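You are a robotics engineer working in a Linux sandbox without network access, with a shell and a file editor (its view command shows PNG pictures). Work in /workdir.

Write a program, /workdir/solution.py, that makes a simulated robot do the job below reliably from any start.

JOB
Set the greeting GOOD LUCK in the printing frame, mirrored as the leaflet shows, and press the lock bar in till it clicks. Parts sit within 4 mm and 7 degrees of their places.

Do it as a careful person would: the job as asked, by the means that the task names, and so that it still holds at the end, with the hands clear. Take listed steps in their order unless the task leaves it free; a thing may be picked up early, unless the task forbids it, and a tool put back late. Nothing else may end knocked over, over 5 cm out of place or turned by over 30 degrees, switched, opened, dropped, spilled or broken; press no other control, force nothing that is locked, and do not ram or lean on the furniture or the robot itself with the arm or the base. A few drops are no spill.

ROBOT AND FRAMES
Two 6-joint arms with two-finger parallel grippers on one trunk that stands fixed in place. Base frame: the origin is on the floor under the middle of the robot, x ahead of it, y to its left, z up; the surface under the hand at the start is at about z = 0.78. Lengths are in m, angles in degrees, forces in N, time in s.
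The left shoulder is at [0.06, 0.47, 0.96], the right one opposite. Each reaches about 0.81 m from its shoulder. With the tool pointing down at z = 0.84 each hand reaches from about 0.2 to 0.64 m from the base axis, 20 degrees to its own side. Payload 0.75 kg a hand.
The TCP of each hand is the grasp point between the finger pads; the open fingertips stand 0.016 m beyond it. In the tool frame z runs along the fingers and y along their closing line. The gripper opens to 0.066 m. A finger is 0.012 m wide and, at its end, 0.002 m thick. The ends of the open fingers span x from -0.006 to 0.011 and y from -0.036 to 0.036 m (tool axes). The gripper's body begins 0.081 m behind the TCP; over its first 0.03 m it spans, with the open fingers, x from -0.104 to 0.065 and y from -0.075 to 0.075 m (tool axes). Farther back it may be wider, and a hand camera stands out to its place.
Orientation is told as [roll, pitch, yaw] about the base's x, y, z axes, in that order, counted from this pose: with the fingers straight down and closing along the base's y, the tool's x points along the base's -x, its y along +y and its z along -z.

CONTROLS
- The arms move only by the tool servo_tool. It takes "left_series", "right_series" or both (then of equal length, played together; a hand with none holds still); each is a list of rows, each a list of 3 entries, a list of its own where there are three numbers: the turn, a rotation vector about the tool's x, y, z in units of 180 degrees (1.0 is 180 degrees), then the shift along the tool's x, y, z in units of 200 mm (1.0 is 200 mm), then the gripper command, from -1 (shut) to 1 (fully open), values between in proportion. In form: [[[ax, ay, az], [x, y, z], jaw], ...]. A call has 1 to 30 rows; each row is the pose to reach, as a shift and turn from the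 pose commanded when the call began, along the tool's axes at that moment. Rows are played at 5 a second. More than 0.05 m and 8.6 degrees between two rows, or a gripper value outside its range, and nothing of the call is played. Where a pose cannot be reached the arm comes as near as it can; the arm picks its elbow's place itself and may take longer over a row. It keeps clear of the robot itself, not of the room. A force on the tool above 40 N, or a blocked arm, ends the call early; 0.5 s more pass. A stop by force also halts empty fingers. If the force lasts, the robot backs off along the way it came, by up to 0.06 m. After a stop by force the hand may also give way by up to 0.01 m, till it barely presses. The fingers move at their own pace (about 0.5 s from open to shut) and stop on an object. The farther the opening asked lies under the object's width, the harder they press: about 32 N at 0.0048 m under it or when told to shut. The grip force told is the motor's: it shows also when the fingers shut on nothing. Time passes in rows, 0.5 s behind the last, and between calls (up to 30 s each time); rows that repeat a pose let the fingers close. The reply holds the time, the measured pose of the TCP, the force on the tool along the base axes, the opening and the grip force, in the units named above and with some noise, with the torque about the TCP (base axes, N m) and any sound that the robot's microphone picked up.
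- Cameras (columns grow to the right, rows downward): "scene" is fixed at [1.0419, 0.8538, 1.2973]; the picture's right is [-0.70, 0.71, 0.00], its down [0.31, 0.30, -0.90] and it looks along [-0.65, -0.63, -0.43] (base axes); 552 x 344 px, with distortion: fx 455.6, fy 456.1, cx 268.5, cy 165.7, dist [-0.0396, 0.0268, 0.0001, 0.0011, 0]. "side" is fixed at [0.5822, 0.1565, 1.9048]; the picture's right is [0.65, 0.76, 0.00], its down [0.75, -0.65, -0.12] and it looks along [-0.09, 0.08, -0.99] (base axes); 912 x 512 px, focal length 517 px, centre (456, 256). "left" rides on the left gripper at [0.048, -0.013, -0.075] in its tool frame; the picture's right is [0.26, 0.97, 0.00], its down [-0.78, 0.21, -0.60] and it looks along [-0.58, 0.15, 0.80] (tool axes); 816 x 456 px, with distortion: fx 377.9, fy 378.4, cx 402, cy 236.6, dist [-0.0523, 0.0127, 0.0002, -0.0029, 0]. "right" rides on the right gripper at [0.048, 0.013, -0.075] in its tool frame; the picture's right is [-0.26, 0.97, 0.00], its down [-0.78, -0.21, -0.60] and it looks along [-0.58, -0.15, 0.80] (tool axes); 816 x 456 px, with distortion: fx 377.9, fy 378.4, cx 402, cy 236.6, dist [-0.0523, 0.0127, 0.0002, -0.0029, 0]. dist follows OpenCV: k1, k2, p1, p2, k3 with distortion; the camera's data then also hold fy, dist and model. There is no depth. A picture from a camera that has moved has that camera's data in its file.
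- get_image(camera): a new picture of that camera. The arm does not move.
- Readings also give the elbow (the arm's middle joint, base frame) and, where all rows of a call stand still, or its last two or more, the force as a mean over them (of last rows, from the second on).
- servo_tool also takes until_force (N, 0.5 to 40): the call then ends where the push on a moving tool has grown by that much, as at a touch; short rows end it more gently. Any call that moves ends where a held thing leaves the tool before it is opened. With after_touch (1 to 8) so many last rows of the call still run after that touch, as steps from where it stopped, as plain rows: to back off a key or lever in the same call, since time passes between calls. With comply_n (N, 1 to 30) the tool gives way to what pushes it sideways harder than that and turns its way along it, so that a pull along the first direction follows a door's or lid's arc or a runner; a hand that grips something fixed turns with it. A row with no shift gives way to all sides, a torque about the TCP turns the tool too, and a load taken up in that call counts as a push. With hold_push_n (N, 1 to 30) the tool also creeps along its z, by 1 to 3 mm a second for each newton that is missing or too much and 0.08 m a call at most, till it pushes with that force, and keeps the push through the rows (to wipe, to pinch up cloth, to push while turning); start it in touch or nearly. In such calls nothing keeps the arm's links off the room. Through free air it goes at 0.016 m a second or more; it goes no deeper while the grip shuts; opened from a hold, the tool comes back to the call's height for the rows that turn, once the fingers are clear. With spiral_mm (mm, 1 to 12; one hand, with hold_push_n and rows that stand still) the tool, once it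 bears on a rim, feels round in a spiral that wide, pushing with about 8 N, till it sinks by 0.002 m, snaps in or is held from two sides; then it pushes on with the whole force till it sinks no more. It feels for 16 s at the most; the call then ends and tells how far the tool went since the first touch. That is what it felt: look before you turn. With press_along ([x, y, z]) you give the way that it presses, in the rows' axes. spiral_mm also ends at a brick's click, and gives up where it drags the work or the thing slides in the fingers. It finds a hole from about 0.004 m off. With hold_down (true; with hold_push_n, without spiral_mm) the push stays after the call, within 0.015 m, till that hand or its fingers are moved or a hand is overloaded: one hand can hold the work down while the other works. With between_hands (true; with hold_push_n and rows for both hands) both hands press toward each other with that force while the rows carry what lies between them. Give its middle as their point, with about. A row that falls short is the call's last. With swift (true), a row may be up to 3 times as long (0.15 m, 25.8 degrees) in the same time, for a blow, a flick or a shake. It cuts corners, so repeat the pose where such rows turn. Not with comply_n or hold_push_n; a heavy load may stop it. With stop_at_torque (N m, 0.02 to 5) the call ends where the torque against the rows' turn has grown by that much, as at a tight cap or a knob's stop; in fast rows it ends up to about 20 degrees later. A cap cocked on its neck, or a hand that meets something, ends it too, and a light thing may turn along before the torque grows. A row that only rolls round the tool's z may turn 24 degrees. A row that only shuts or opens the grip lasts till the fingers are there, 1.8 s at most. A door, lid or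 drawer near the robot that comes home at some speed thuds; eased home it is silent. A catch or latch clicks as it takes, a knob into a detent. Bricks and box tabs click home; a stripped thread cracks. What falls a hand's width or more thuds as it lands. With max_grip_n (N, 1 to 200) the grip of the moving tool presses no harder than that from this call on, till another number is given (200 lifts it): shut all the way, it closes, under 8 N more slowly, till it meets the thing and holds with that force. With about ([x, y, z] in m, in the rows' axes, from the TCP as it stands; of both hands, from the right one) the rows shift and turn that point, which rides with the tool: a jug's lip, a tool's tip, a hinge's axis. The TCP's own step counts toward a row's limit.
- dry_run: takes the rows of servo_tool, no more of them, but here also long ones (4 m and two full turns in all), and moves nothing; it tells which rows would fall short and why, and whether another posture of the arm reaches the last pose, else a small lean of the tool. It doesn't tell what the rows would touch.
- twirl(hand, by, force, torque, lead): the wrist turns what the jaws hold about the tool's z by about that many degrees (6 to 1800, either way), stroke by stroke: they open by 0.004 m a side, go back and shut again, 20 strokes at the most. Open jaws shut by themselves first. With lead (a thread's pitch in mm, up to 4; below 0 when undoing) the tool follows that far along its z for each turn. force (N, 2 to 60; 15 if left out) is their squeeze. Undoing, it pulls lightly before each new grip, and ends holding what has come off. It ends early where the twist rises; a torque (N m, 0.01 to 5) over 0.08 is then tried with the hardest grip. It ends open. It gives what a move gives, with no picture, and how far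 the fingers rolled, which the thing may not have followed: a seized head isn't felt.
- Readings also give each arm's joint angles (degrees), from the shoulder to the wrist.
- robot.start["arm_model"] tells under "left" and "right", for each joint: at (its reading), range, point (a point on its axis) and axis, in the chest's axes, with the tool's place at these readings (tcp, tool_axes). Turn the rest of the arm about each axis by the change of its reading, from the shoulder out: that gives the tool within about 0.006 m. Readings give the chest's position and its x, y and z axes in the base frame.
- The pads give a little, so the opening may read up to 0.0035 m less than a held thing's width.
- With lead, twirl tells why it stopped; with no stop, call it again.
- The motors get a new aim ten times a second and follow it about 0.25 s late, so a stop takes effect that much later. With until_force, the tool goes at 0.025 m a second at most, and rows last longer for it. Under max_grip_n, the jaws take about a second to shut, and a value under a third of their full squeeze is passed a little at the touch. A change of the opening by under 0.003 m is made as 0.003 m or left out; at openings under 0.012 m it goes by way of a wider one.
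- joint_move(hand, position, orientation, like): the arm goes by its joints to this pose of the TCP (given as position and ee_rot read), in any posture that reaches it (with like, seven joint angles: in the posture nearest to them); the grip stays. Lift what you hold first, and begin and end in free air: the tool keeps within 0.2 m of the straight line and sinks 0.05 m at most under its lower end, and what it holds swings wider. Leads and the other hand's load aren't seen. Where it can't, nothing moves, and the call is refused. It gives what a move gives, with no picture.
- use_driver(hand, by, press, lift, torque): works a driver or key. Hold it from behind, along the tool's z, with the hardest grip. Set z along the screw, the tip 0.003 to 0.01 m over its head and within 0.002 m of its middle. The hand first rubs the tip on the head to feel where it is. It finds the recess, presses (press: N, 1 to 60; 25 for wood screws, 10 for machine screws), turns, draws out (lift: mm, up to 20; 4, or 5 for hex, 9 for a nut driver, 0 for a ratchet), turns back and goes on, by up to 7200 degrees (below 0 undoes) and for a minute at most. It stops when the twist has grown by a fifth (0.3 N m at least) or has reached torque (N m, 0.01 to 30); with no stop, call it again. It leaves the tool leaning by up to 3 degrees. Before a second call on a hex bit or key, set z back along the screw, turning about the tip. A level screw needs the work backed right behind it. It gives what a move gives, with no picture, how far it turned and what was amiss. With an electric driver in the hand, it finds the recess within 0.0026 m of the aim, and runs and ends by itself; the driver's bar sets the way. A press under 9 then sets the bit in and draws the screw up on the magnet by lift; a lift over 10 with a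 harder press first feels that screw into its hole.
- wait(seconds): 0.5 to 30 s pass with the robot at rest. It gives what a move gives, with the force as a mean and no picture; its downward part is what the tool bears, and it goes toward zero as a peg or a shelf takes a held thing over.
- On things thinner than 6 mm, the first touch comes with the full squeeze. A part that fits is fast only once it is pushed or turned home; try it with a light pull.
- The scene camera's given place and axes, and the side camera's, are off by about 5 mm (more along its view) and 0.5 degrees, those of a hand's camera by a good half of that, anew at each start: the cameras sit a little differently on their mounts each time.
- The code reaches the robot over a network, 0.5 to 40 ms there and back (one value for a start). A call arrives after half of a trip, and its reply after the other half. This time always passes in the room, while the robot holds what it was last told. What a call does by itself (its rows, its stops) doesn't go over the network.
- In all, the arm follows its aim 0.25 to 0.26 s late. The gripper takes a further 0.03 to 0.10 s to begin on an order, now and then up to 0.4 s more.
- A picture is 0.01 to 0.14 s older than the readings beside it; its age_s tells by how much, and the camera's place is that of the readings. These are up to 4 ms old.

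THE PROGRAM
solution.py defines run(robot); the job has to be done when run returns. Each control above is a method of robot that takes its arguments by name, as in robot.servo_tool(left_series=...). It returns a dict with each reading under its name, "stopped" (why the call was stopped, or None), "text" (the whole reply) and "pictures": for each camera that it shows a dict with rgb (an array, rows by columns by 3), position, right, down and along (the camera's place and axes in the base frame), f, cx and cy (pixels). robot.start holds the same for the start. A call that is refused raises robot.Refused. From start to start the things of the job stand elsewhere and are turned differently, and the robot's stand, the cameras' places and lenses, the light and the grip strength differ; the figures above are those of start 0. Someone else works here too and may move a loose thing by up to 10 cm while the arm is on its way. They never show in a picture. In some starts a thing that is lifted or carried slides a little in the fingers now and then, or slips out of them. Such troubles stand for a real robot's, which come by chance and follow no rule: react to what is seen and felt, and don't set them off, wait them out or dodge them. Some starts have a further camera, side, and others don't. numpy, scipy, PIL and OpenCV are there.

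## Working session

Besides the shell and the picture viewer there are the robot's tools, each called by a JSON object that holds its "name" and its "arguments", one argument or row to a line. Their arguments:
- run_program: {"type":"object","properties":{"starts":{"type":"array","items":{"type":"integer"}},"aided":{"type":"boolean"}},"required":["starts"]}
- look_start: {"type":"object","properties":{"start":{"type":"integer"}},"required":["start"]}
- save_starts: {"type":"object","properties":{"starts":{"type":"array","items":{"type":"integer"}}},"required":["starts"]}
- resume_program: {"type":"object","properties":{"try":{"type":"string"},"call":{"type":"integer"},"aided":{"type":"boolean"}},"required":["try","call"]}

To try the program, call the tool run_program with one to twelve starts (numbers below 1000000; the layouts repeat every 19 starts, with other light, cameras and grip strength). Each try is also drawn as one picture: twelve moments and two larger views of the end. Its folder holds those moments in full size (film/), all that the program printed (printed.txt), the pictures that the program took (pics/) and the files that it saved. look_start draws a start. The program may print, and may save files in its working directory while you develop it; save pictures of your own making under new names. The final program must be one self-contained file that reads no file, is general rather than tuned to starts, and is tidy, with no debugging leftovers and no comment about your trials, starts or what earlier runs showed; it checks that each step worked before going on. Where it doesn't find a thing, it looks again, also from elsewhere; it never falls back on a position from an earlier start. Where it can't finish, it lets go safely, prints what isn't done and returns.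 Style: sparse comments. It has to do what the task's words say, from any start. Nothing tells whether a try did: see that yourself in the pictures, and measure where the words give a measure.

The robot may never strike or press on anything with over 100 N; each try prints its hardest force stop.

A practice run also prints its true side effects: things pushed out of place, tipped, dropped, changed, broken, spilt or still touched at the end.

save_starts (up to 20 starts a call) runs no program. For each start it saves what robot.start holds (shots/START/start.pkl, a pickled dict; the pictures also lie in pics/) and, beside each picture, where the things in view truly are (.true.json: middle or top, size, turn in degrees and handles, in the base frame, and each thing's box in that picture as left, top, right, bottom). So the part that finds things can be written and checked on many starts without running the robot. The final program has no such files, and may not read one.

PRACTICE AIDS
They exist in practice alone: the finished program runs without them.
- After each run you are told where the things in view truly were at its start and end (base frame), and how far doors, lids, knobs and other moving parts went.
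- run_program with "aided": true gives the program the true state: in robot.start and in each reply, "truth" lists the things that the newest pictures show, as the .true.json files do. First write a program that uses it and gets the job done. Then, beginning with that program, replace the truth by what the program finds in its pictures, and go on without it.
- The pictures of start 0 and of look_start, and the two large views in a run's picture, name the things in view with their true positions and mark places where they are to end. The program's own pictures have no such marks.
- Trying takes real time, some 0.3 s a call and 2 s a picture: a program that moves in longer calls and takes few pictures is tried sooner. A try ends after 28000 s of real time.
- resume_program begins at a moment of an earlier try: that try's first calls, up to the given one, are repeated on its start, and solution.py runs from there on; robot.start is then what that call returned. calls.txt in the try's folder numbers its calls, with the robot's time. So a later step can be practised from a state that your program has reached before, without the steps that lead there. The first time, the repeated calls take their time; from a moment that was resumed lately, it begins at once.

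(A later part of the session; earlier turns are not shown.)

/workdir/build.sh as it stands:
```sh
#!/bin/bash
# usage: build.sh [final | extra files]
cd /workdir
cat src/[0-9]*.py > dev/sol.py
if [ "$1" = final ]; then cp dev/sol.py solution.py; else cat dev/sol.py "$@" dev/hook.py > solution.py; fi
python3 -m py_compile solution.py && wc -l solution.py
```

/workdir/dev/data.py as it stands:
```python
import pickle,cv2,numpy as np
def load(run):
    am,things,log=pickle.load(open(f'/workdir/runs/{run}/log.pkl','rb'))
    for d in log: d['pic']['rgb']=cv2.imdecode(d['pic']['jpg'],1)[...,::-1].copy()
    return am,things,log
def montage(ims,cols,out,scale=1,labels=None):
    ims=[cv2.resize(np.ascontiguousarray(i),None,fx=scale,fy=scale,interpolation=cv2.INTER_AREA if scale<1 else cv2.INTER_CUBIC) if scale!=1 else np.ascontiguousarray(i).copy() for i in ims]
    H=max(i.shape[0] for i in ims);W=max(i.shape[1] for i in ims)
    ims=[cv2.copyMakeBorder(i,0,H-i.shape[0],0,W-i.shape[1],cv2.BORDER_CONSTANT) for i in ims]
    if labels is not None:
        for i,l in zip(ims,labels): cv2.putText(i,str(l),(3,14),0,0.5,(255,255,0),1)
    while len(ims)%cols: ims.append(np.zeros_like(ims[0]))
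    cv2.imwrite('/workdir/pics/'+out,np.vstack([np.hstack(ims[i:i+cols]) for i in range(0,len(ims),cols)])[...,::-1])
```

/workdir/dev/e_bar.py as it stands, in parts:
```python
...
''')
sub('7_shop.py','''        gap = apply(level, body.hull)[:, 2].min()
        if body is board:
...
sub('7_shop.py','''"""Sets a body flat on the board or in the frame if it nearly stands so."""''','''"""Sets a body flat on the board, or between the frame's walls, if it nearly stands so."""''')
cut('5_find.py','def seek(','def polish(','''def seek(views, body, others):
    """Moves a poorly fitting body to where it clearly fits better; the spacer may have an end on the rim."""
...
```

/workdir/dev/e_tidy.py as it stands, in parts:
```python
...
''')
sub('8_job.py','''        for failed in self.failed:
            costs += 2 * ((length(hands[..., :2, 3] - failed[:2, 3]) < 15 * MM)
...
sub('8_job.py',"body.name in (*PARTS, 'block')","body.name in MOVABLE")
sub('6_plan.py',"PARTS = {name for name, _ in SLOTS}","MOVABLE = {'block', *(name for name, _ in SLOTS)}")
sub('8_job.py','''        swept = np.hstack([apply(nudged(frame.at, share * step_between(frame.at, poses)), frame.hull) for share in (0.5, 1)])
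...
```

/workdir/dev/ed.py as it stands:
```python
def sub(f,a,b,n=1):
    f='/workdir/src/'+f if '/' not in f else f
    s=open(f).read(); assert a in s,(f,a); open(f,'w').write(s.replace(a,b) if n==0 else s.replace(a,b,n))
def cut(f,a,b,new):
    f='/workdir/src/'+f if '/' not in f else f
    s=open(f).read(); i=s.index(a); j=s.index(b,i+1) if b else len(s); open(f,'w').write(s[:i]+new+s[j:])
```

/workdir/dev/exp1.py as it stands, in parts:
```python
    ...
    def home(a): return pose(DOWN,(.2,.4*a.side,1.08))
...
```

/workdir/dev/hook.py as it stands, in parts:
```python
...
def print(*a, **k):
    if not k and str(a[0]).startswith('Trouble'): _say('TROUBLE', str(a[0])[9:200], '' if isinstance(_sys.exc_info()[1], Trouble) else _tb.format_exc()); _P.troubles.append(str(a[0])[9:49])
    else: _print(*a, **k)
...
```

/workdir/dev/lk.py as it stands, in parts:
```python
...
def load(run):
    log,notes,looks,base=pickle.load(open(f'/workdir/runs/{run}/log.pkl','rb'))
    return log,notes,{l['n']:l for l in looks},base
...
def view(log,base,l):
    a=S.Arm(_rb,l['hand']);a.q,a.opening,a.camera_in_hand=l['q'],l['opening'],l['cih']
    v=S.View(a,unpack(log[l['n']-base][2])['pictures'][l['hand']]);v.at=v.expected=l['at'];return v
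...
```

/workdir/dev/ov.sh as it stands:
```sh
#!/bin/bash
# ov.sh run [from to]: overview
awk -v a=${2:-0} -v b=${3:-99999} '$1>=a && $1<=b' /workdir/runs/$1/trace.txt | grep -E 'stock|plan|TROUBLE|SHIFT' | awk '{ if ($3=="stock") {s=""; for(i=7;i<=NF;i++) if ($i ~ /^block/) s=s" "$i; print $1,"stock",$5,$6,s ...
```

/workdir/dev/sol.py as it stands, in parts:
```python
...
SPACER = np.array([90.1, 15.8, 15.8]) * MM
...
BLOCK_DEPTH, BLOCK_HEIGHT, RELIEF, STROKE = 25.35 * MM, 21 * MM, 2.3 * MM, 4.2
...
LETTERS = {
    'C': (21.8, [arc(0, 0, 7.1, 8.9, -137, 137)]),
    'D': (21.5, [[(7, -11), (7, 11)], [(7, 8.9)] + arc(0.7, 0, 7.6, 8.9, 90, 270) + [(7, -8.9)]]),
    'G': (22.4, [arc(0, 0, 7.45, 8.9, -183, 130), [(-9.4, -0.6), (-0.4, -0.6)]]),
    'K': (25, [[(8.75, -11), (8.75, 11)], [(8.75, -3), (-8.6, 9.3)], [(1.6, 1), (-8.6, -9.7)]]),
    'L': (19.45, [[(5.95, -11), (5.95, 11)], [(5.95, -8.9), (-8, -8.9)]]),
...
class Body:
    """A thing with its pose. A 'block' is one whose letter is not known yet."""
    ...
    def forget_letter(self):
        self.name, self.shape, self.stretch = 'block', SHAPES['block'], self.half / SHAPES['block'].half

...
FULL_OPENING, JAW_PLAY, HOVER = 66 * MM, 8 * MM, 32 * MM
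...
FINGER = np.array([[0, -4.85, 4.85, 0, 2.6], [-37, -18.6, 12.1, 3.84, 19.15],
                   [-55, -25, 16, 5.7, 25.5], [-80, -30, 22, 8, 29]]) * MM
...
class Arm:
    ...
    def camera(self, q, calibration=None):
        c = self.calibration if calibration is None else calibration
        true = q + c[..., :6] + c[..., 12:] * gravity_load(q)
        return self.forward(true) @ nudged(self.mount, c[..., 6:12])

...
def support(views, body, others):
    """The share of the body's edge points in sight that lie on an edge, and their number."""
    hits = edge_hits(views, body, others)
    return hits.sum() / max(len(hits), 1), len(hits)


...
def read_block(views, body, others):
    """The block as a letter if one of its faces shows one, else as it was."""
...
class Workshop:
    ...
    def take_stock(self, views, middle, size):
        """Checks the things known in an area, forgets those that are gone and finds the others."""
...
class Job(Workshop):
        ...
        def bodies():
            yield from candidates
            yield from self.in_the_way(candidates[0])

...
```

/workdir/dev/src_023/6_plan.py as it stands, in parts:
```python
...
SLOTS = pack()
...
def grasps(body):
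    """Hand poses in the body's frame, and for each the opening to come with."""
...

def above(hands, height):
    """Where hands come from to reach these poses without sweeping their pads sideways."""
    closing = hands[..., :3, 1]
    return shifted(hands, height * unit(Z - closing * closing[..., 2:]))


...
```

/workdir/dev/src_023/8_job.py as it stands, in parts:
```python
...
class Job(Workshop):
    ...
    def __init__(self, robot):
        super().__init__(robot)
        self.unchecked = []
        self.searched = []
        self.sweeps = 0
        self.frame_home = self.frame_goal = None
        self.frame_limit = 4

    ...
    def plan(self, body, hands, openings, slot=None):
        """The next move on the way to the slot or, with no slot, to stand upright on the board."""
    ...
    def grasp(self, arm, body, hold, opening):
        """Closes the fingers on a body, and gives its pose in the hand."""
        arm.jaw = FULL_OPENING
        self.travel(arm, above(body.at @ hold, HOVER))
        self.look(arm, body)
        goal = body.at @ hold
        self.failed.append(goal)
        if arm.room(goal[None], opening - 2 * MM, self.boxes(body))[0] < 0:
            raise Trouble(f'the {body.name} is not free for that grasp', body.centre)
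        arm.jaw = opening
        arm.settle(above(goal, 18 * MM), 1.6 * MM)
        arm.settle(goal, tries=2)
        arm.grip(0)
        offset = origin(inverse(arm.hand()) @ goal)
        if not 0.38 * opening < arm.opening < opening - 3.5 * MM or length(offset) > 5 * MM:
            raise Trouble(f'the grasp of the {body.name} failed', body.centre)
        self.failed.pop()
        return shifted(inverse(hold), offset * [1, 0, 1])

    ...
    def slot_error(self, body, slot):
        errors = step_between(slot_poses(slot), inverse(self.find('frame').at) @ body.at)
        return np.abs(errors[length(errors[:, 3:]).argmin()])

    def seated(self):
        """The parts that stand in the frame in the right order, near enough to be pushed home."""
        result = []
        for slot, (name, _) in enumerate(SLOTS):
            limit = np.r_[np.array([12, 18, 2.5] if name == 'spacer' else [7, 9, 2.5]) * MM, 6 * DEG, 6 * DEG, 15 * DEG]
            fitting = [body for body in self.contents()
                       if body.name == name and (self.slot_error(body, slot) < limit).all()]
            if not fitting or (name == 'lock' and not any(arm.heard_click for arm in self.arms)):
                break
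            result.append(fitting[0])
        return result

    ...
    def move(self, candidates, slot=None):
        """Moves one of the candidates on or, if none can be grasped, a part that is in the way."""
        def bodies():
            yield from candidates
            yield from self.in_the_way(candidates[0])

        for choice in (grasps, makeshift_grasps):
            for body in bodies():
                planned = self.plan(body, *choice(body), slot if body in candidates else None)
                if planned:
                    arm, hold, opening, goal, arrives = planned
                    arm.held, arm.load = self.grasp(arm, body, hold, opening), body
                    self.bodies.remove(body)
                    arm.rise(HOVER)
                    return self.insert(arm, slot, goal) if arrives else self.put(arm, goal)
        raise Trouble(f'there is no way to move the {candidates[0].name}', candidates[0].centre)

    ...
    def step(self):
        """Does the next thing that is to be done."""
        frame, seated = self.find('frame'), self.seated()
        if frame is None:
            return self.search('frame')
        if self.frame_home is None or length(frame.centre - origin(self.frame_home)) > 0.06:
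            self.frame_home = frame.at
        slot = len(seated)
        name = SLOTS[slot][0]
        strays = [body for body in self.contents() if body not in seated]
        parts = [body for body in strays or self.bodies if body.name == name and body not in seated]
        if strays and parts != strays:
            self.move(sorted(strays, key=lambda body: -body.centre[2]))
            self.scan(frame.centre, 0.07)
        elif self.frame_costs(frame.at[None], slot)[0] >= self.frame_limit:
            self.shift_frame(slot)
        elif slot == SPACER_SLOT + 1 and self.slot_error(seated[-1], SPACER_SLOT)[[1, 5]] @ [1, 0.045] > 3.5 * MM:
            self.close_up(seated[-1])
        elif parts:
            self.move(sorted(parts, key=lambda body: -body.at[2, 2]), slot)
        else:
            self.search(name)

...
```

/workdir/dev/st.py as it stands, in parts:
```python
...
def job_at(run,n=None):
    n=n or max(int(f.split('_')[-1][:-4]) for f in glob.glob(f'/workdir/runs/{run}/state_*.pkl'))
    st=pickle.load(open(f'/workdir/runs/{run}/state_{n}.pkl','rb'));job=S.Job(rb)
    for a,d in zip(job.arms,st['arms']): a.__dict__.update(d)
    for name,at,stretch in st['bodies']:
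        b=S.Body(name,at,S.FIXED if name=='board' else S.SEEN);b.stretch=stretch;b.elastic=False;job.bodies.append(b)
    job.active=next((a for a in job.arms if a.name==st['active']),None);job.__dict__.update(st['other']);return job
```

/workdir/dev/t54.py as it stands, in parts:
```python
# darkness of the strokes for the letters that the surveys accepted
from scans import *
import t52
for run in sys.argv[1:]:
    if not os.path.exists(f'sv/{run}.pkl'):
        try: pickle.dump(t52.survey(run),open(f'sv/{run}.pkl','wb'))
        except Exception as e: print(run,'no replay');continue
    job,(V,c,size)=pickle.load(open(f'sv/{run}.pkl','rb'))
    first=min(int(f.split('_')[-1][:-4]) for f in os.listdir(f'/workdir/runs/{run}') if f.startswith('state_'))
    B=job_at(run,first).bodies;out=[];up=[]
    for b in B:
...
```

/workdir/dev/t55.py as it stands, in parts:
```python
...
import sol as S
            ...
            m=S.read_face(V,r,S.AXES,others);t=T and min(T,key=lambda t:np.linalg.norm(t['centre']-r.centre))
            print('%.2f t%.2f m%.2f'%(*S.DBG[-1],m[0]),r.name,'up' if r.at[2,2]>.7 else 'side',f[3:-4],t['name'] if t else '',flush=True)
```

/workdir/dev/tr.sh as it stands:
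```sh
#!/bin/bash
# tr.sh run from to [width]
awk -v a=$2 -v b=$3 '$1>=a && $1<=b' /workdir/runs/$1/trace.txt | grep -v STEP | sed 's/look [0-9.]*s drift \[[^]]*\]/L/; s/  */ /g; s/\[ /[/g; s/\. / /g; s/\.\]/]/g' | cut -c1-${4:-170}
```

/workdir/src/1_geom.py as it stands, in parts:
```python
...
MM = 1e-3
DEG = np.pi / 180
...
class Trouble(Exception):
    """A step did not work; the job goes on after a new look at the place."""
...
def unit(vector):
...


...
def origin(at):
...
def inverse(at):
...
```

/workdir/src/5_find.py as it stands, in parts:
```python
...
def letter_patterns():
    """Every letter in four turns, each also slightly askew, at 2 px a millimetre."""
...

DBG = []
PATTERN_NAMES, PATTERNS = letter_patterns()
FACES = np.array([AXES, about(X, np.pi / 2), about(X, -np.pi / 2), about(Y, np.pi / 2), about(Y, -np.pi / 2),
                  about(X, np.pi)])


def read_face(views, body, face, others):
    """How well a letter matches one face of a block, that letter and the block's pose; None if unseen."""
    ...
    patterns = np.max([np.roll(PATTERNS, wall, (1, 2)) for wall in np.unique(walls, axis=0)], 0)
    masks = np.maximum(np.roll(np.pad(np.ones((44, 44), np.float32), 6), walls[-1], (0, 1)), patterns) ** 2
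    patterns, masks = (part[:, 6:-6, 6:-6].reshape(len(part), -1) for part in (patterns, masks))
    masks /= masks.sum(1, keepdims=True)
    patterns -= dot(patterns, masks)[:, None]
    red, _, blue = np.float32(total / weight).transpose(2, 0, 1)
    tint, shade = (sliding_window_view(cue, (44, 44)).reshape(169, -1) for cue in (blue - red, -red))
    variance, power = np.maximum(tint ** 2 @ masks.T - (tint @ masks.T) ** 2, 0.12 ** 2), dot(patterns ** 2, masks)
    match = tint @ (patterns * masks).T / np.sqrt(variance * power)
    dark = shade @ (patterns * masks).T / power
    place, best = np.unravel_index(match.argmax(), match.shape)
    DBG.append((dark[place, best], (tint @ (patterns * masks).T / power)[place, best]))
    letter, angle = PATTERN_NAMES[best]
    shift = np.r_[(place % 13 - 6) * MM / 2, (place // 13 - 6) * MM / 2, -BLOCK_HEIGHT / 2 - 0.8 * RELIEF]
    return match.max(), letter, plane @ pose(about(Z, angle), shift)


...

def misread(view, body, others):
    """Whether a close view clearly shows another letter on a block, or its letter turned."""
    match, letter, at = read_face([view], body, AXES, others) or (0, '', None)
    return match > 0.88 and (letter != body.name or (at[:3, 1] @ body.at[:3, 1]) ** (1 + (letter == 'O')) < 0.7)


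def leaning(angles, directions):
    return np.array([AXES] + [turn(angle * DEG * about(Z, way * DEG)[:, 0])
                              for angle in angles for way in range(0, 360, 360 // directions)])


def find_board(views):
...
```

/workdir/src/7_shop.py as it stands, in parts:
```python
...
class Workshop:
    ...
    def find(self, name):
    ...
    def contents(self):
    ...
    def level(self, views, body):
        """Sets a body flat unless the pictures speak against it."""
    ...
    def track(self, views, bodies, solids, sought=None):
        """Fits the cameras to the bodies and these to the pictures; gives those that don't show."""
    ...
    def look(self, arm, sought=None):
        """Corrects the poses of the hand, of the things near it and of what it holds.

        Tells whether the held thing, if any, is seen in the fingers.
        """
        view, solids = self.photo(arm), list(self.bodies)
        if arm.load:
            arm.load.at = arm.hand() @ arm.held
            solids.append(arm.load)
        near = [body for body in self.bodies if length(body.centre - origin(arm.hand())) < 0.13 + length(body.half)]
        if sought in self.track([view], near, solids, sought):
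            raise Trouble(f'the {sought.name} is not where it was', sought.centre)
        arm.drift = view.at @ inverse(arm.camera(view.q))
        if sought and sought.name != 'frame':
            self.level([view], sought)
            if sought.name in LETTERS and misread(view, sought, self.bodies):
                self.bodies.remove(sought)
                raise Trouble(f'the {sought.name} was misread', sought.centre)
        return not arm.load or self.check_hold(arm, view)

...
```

```bash
cd /workdir/dev; export OMP_NUM_THREADS=1; python3 - <<'E'
from ed import *
cut('5_find.py',"    match = tint @ (patterns","    letter, angle = PATTERN_NAMES[best]","""    match = tint @ (patterns * masks).T / np.sqrt(variance * power)
    match *= np.clip(shade @ (patterns * masks).T / power / PATTERN_DARKNESS, 0, 1)
    place, best = np.unravel_index(match.argmax(), match.shape)
""")
sub('5_find.py',"DBG = []\n","")
sub('5_find.py',"""PATTERN_NAMES, PATTERNS = letter_patterns()
""","""PATTERN_NAMES, PATTERNS = letter_patterns()
# Strokes must be darker than the wood; an L's the most, since the borders of a plain face have its shape.
PATTERN_DARKNESS = np.array([0.7 if letter == 'L' else 0.45 for letter, _ in PATTERN_NAMES])
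""")
E
cd ..; ./build.sh; cd dev; cat > t56.py <<'E'
# what read_face says of the sought letter in each look
from scans import *
for run in sys.argv[1:]:
    log,notes,looks,base=lk.load(run);out=[];cnt=0
    for n,l in sorted(looks.items()):
        if not l['sought'] or len(l['before'])!=len(l['after']): continue
        B=lk.bodies(l['after']);b=B[l['sought']]
        if b.name not in S.LETTERS: continue
        v=lk.view(log,base,l);r=S.read_face([v],b,S.AXES,B)
        if not r: continue
        cnt+=1;sl=S.unit(S.origin(v.at)-b.centre-.012*b.at[:3,2])@b.at[:3,2];s=S.support([v],b,B)[0]
        if r[0]<.7 and s>.55: out.append('%d %s>%s m%.2f sl%.2f s%.2f'%(n,b.name,r[1],r[0],sl,s))
    print(run[9:],cnt,*out,sep=' | ',flush=True)
E
ls ../runs | grep '^02[2345]' | while read r; do [ -f ../runs/$r/log.pkl ] && echo $r; done | xargs -P2 -n19 python3 t56.py 2>&1 | sort | awk '/\| .* \|/{print;next}{n+=$3}END{print n}'
```

```text
2285 solution.py
119 | 28 | 162 G>G m0.68 sl0.48 s0.90
134 | 17 | 370 L>T m0.45 sl0.96 s0.57 | 373 L>T m0.25 sl0.87 s0.68
136 | 27 | 267 L>T m0.47 sl0.97 s0.56 | 285 L>T m0.42 sl0.96 s0.63
138 | 28 | 126 G>G m0.66 sl0.51 s0.94
143 | 27 | 185 O>D m0.61 sl0.30 s0.91
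679
```

```bash
cd /workdir/dev; export OMP_NUM_THREADS=1; python3 - <<'E'
from ed import *
cut('5_find.py',"def misread(","def leaning(",'''def misread(view, body, others):
    """Whether a close view clearly shows no letter on a block, another one, or its letter turned."""
    reading = read_face([view], body, AXES, others)
    if reading is None:
        return False
    match, letter, at = reading
    alike = letter == body.name and (at[:3, 1] @ body.at[:3, 1]) ** (1 + (letter == 'O')) > 0.7
    return match < 0.5 or (match > 0.88 and not alike)


''')
cut('7_shop.py',"        if sought in self.track([view], near","        return not arm.load or","""        name = sought and sought.name
        if sought in self.track([view], near, solids, sought):
            if name in LETTERS and sought not in self.contents():
                sought.forget_letter()
            raise Trouble(f'the {name} is not where it was', sought.centre)
        arm.drift = view.at @ inverse(arm.camera(view.q))
        if name not in (None, 'frame'):
            self.level([view], sought)
        if name in LETTERS and misread(view, sought, self.bodies):
            sought.forget_letter()
            raise Trouble(f'the {name} was misread', sought.centre)
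""")
sub('8_job.py',"""        self.look(arm, body)
        goal = body.at @ hold
        self.failed.append(goal)
""","""        self.failed.append(body.at @ hold)
        self.look(arm, body)
        goal = body.at @ hold
""")
cut('8_job.py',"    def seated(self):","            if not fitting or",'''    def seated(self):
        """The parts that stand in the frame in the right order, near enough to be pushed home.

        Those that were accepted before are allowed more.
        """
        result = []
        for slot, (name, _) in enumerate(SLOTS):
            limit = np.r_[np.array([12, 18, 2.5] if name == 'spacer' else [7, 9, 2.5]) * MM, 6 * DEG, 6 * DEG, 15 * DEG]
            fitting = [body for body in self.contents() if body.name == name and body not in result
                       and (self.slot_error(body, slot) < limit * (1.4 if slot < self.accepted else 1)).all()]
''')
sub('8_job.py',"        self.sweeps = 0\n","        self.sweeps = self.accepted = 0\n")
sub('8_job.py',"        slot = len(seated)\n","        slot = self.accepted = len(seated)\n")
sub('8_job.py',"for choice in (grasps, makeshift_grasps):","for choice in (grasps, makeshift_grasps, shallow_grasps):")
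sub('6_plan.py',"def above(hands",'''def shallow_grasps(body):
    """Grasps of a letter by the little of it that stands above the spacer."""
    hands, openings = grasps(body)
    fitting = (hands[:, 2, 2] < -0.85) & (body.name in LETTERS)
    hands = hands[fitting]
    hands[:, 2, 3] = SPACER[2] - BLOCK_HEIGHT / 2 + 1.8 * MM + FINGER[0, 2] * np.abs(hands[:, 2, 0])
    return hands, openings[fitting] - JAW_PLAY / 4


def above(hands''')
E
cd ..; ./build.sh; cd dev; cat > t57.py <<'E'
from t9 import *
job=job_at('025_start148',367);job.keep_in_touch=lambda:0;job.accepted=0
print([b.name for b in job.seated()])
for b in job.contents()+[job.find('lock')]:
    t=time.time();r=job.plan(b,*S.shallow_grasps(b))
    print(b.name,r and (r[0].name,r[1][:3,3]*1e3,np.degrees(np.arccos(-r[1][2,2]*.9999)),r[2]),'%.1f'%(time.time()-t))
E
python3 t57.py
```

```text
2304 solution.py
['G', 'O', 'O', 'D', 'spacer']
G ('left', array([0. , 0. , 7.1]), np.float64(0.8102914370656549), np.float64(0.03135001320102611)) 0.8
O ('left', array([0. , 0. , 7.7]), np.float64(7.5433956418768515), np.float64(0.03135001980517948)) 0.6
O ('left', array([0. , 0. , 7.7]), np.float64(7.543395641876755), np.float64(0.031350027669409516)) 0.6
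D ('left', array([0. , 0. , 7.7]), np.float64(7.5433956418768515), np.float64(0.03135000380764151)) 0.6
spacer None 0.0
U ('left', array([0. , 0. , 7.7]), np.float64(7.5433956418768515), np.float64(0.03134998771308059)) 0.5
C ('left', array([0. , 0. , 8.4]), np.float64(15.021368205828558), np.float64(0.03135000038197155)) 0.5
K ('left', array([0. , 0. , 8.4]), np.float64(15.021368205828558), np.float64(0.0313499957920427)) 0.6
lock None 0.0
```

```bash
cd /workdir/dev; ls ../runs/025_start148/state_3*; python3 - <<'E'
import lk
log,notes,looks,base=lk.load('025_start148')
print([(i,c[0],c[2].get('time_s')) for i,c in enumerate(log) if 344<=i<=349],len(log))
E
sed -n '344,349p' ../runs/025_start148/calls.txt; wc -l ../runs/025_start148/calls.txt; echo "RESUME = ('025_start148', 347)" > resume.py; cd ..; ./build.sh dev/resume.py
```

```text
../runs/025_start148/state_302.pkl
../runs/025_start148/state_319.pkl
../runs/025_start148/state_347.pkl
../runs/025_start148/state_353.pkl
../runs/025_start148/state_367.pkl
../runs/025_start148/state_382.pkl
../runs/025_start148/state_397.pkl
[(344, 'get_image', None), (345, 'servo_tool', 711.8), (346, 'get_image', None), (347, 'wait', 719.7), (348, 'servo_tool', 725.7), (349, 'joint_move', 726.5)] 547
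344 706.5 s get_image
345 711.8 s servo_tool
346 711.8 s get_image
347 719.7 s wait
348 725.7 s servo_tool
349 726.5 s joint_move
546 ../runs/025_start148/calls.txt
2305 solution.py
```

{"name": "resume_program", "arguments": {
  "try": "025_start148",
  "call": 347
}}

```text
start 148: the program ran to its end; ended at 1139 s after 197 calls; force stops 0; side effects: none; picture: runs/026_start148/film.png
truly, at the start (base frame, m): printing frame middle [0.502, 0.028, 0.797], turned 92.0 degrees; letter g block middle [0.453, -0.082, 0.801], turned -52.0 degrees; letter o block middle [0.307, -0.2, 0.801], turned 7.0 degrees; letter o block middle [0.506, 0.131, 0.801], turned -60.0 degrees; letter d block middle [0.534, -0.195, 0.793], turned 101.0 degrees; letter l block middle [0.431, 0.244, 0.801], turned 122.0 degrees; letter u block middle [0.336, 0.066, 0.801], turned -108.0 degrees; letter c block middle [0.388, 0.088, 0.801], turned -22.0 degrees; letter k block middle [0.511, -0.122, 0.801], turned 116.0 degrees; spacer bar middle [0.302, 0.222, 0.797], turned 91.0 degrees; lock bar middle [0.478, 0.201, 0.798], turned 167.0 degrees; letter q block middle [0.34, 0.19, 0.801], turned -97.0 degrees; letter t block middle [0.404, 0.191, 0.801], turned -82.0 degrees; project board middle [0.402, 0.038, 0.784], turned -89.0 degrees; letter p block middle [0.473, -0.174, 0.801], turned -87.0 degrees
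truly, at the end (base frame, m): printing frame middle [0.455, 0.045, 0.797], turned 85.0 degrees; letter g block middle [0.428, 0.082, 0.806], turned 85.0 degrees; letter o block middle [0.424, 0.037, 0.806], turned -95.0 degrees; letter o block middle [0.426, 0.06, 0.806], turned -95.0 degrees; letter d block middle [0.422, 0.014, 0.806], turned 85.0 degrees; letter l block middle [0.469, 0.08, 0.806], turned 85.0 degrees; letter u block middle [0.467, 0.058, 0.806], turned 85.0 degrees; letter c block middle [0.465, 0.036, 0.806], turned 85.0 degrees; letter k block middle [0.463, 0.012, 0.806], turned 85.0 degrees; spacer bar middle [0.446, 0.047, 0.802], turned -95.0 degrees; lock bar middle [0.489, 0.042, 0.805], turned 85.0 degrees; leaflet middle [0.411, 0.529, 0.913], turned -85.0 degrees; letter q block middle [0.34, 0.19, 0.801], turned -97.0 degrees; letter t block middle [0.404, 0.191, 0.801], turned -82.0 degrees
truly, parts that move: heat tool switch slides from 0 (shut) to 12 (open) mm: -0 at the start, -0 to -0 on the way, -0 at the end
GOOD LUCK is set and the lock has clicked.
cpu 59 calls 198 pics 47 0 []
```

```bash
cd /workdir/dev; ./tr.sh 026_start148 347 400 130 | grep 'plan\|held\|grip 0' | head -12; ls ../runs/025_start134/state_2[12]*; echo "RESUME = ('025_start134', 223)" > resume.py; cd ..; ./build.sh dev/resume.py
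```

```text
 347 720 plan 0.9s C left axis 1 lean 15 -> 15 [461.6 32.3 804.9] -> [309 257.2 799.5] stage
 352 729 grip 0.0 -> 24.2 F 33
 355 737 L | held [-0.3 -0 0.1 0 -0.2 -0.2] s1.00/52
 373 776 plan 0.9s U left axis 0 lean 7 -> 8 [461.6 56.7 804.9] -> [310.9 137.2 799.5] stage
 379 802 grip 0.0 -> 22.3 F 32
 382 807 L | held [0.3 0.1 -0 0.3 0.2 0.2] s0.90/67
 400 848 plan 0.9s K left axis 0 lean 15 -> 15 [456 8.5 804.9] -> [349.5 227.9 799.5] stage
../runs/025_start134/state_223.pkl
2305 solution.py
```

{"name": "resume_program", "arguments": {
  "try": "025_start134",
  "call": 223
}}

```text
start 134: the program ran to its end; ended at 964 s after 206 calls; force stops 0; side effects: none; picture: runs/027_start134/film.png
truly, at the start (base frame, m): printing frame middle [0.432, 0.0, 0.797], turned -90.0 degrees; letter g block middle [0.518, -0.166, 0.797], turned 122.0 degrees; letter o block middle [0.313, 0.01, 0.801], turned -39.0 degrees; letter o block middle [0.38, 0.215, 0.801], turned 51.0 degrees; letter d block middle [0.486, -0.282, 0.791], turned -75.0 degrees; letter l block middle [0.327, 0.278, 0.79], turned 64.0 degrees; letter u block middle [0.449, 0.149, 0.801], turned 67.0 degrees; letter c block middle [0.311, 0.069, 0.801], turned -16.0 degrees; letter k block middle [0.314, -0.089, 0.801], turned -42.0 degrees; spacer bar middle [0.355, 0.112, 0.797], turned -3.0 degrees; lock bar middle [0.422, -0.096, 0.798], turned -1.0 degrees; letter q block middle [0.337, 0.153, 0.801], turned -98.0 degrees; letter t block middle [0.401, 0.153, 0.801], turned -83.0 degrees; letter p block middle [0.465, -0.213, 0.801], turned -88.0 degrees; project board middle [0.397, 0.0, 0.784], turned -90.0 degrees; card offcut middle [0.616,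 0.137, 0.783], its own corners [[0.628, 0.181, 0.783], [0.572, 0.125, 0.783], [0.604, 0.093, 0.783], [0.66, 0.15, 0.783]], 100% lying open
truly, at the end (base frame, m): printing frame middle [0.435, -0.003, 0.797], turned -91.0 degrees; letter g block middle [0.464, -0.038, 0.806], turned -91.0 degrees; letter o block middle [0.465, 0.007, 0.806], turned -91.0 degrees; letter o block middle [0.465, -0.015, 0.806], turned -91.0 degrees; letter d block middle [0.466, 0.03, 0.806], turned -91.0 degrees; letter l block middle [0.423, -0.039, 0.806], turned -91.0 degrees; letter u block middle [0.423, -0.017, 0.806], turned -91.0 degrees; letter c block middle [0.424, 0.006, 0.806], turned -91.0 degrees; letter k block middle [0.424, 0.029, 0.806], turned -91.0 degrees; spacer bar middle [0.444, -0.004, 0.802], turned 89.0 degrees; lock bar middle [0.401, -0.003, 0.805], turned 89.0 degrees; leaflet middle [0.431, 0.528, 0.913], turned -91.0 degrees; letter q block middle [0.337, 0.153, 0.801], turned -98.0 degrees; letter t block middle [0.401, 0.153, 0.801], turned -83.0 degrees; letter p block middle [0.465, -0.213, 0.801], turned -88.0 degrees
GOOD LUCK is set and the lock has clicked.
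cpu 66 calls 207 pics 46 2 ['the L is not where it was', 'the grasp of the K failed']
```

```bash
cd /workdir; ./build.sh; cd dev; export OMP_NUM_THREADS=1; ./ov.sh 027_start134 | cut -c1-110 | head -24; sed -i "s/'%.2f t%.2f m%.2f'%(\*S.DBG\[-1\],m\[0\])/'0 t0 m%.2f'%m[0]/" t55.py; ls rb/*.pkl | xargs -P2 -n40 python3 t55.py > dark2.txt 2>&1; diff <(cut -d' ' -f4- dark.txt | sort -k3) <(cut -d' ' -f4- dark2.txt | sort -k3) | grep '^[<>]' | paste - - -
```

```text
2304 solution.py
223 L left a1 46 -> 45 [328 276 789] -> [319 -9 799] stage
225 TROUBLE the L is not where it was
238 stock 5 @329,240,120 block(330,279,8
250 stock 5 @330,279,40 
250 L left a2 8 -> 8 [329 278 789] -> [399 220 798] stage
266 L left a1 45 -> 45 [399 219 798] -> [319 -9 799] stage
281 L right a1 1 -> 1 [319 -8 799] -> [425 -37 804] SLOT
298 U left a1 15 -> 15 [452 148 799] -> [426 -15 804] SLOT
318 C left a1 8 -> 8 [313 69 799] -> [427 7 804] SLOT
339 K left a1 15 -> 15 [315 -89 799] -> [427 30 804] SLOT
346 TROUBLE the grasp of the K failed
364 stock 5 @319,-88,120 
364 K right a1 15 -> 15 [316 -89 799] -> [427 30 804] SLOT
383 lock right a0 37 -> 53 [424 -91 797] -> [409 -119 794] stage
399 lock right a0 8 -> 8 [409 -120 794] -> [405 -1 799] SLOT
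> T up 016_start19_199 T	< L side 016_start21_86 G	> U side 016_start35_261 U
< L up 017_start38_189 L	< L up 017_start38_189 L	< L side 017_start46_172 D
< L side 017_start54_184 U	< L side 017_start54_197 U	< L side 017_start54_210 U
< L side 017_start54_223 U	< L side 017_start54_236 U	< L side 018_start41_179 L
< L side 018_start41_192 L	< L side 018_start41_205 L	< L side 018_start41_218 L
< L side 018_start41_231 L	< L side 018_start41_231 L	< L side 018_start41_257 L
< L side 018_start41_257 L	< L side 018_start41_335 L	< L up 018_start45_208 T
> D side 021_start105_182 	< L side 021_start106_128 	< L side 021_start106_246 
```

```bash
cd /workdir/dev; export OMP_NUM_THREADS=1; cat > t58.py <<'E'
import sys,pickle,numpy as np
import sol as S
rf=S.read_face;D=S.PATTERN_DARKNESS.copy()
def read_face(v,b,f,o):
    r=rf(v,b,f,o)
    if r and r[0]>.3:
        S.PATTERN_DARKNESS=D*.01;r2=rf(v,b,f,o);S.PATTERN_DARKNESS=D
        print('  ',b.name,'%.2f %s (plain %.2f %s) up %.2f'%(r[0],r[1],r2[0],r2[1],r[2][2,2]))
    return r
S.read_face=read_face
V,calls,T=pickle.load(open(sys.argv[1],'rb'))
for v in V: v.rgb=v.__dict__.pop("image")
for k,(at,st,oth) in enumerate(calls):
    b=S.Body('block',at);b.stretch=st;others=[]
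    for nm,a,s in oth: x=S.Body(nm,a);x.stretch=s;others.append(x)
    print(k,(b.centre*1e3).round());r=S.read_block(V,b,others);print('->',r.name)
E
python3 t58.py rb/017_start38_189.pkl
```

```text
0 [261. -69. 802.]
   block 0.47 K (plain 0.58 K) up 1.00
   block 0.70 P (plain 0.80 P) up 0.01
   block 0.32 T (plain 0.55 T) up -0.05
   P 0.69 P (plain 0.78 P) up 0.05
   P 0.69 P (plain 0.77 P) up 0.06
-> block
1 [262. -68. 797.]
   block 0.67 C (plain 0.85 L) up -0.01
   block 0.48 L (plain 0.81 L) up 0.38
   C 0.71 C (plain 0.86 L) up -0.04
   C 0.67 C (plain 0.83 L) up -0.08
-> block
2 [274.  87. 790.]
-> block
3 [275.  88. 791.]
   block 0.31 T (plain 0.64 P) up 0.19
-> block
4 [275. -67. 794.]
-> block
5 [276. -70. 794.]
   block 0.37 P (plain 0.60 T) up 0.44
-> block
6 [ 287. -107.  801.]
   block 0.45 G (plain 0.54 T) up 1.00
   block 0.40 L (plain 0.66 L) up 0.07
-> block
7 [ 286. -112.  790.]
   block 0.35 T (plain 0.58 T) up 0.54
-> block
8 [276.  79. 803.]
   block 0.63 U (plain 0.66 L) up 1.00
   U 0.62 U (plain 0.62 U) up 1.00
   U 0.62 U (plain 0.62 U) up 1.00
-> block
9 [349. 121. 802.]
   block 0.57 K (plain 0.57 K) up 1.00
   K 0.56 K (plain 0.56 K) up 0.99
   K 0.56 K (plain 0.56 K) up 0.98
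-> block
10 [341. 131. 797.]
-> block
11 [268.  88. 798.]
   block 0.58 P (plain 0.58 P) up 1.00
   P 0.63 P (plain 0.63 L) up 0.99
   P 0.61 P (plain 0.61 P) up 0.99
-> block
12 [225.  78. 831.]
-> block
```

```bash
cd /workdir/dev; export OMP_NUM_THREADS=1; python3 - <<'E'
from ed import *
cut('5_find.py',"# Strokes must be darker","FACES = ","")
sub('5_find.py',"""    match *= np.clip(shade @ (patterns * masks).T / power / PATTERN_DARKNESS, 0, 1)
""","""    # Strokes are darker than the wood. An L must show this best, since the borders of a plain face have its shape.
    match *= np.clip(shade @ (patterns * masks).T / power / (0.7 if body.name == 'L' else 0.45), 0, 1)
""")
E
cd ..; ./build.sh; cd dev; ls rb/*.pkl | xargs -P2 -n40 python3 t55.py > dark2.txt 2>&1; diff <(cut -d' ' -f4- dark.txt | sort -k3) <(cut -d' ' -f4- dark2.txt | sort -k3) | grep '^[<>]' | paste - - -; python3 t54.py 2>/dev/null; cat > t59.py <<'E'
# take stock again on cached surveys, against what the run found
from scans import *
for run in sys.argv[1:]:
    job,a=pickle.load(open(f'sv/{run}.pkl','rb'));job.keep_in_touch=lambda:0;job.take_stock(*a)
    old=re.findall(r'(\w+)\((-?\d+),(-?\d+),(-?\d+) T',next(l for l in open(f'/workdir/runs/{run}/trace.txt') if ' stock ' in l))
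    old=[(n,np.array(p,float)) for n,*p in old];new=[(b.name,b.centre*1000-[0,0,780]) for b in job.bodies]
    f=lambda A,B:' '.join('%s(%d,%d,%d)'%(n,*p) for n,p in A if not any(m==n and np.abs(p-q).max()<2.5 for m,q in B))
    print(run[9:],'-',f(old,new),'+',f(new,old),flush=True)
E
printf '%s\n' 025_start{134,136,138,141,143,146,147,149} | xargs -P2 -n4 python3 t59.py
```

```text
2303 solution.py
> L up 016_start19_114 L	> T up 016_start19_199 T	< L side 016_start21_86 G
< L side 017_start46_172 D	< L side 017_start54_184 U	< L side 017_start54_197 U
< L side 017_start54_210 U	< L side 017_start54_223 U	< L side 017_start54_236 U
< L side 018_start41_179 L	< L side 018_start41_192 L	< L side 018_start41_205 L
< L side 018_start41_218 L	< L side 018_start41_231 L	< L side 018_start41_231 L
< L side 018_start41_257 L	< L side 018_start41_257 L	< L side 018_start41_335 L
< L up 018_start45_208 T	> D side 021_start105_182 	< L side 021_start106_128 
< L side 021_start106_246 	> L side 021_start75_242 	> L side 021_start75_275 
134 - L(329,277,10) + block(329,278,9)
143 -  + 
136 - L(318,162,10) + block(317,162,8)
146 -  + 
138 -  + block(578,175,13)
147 - block(445,198,17) block(480,104,11) + block(479,101,11)
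141 -  + 
149 -  + 
```

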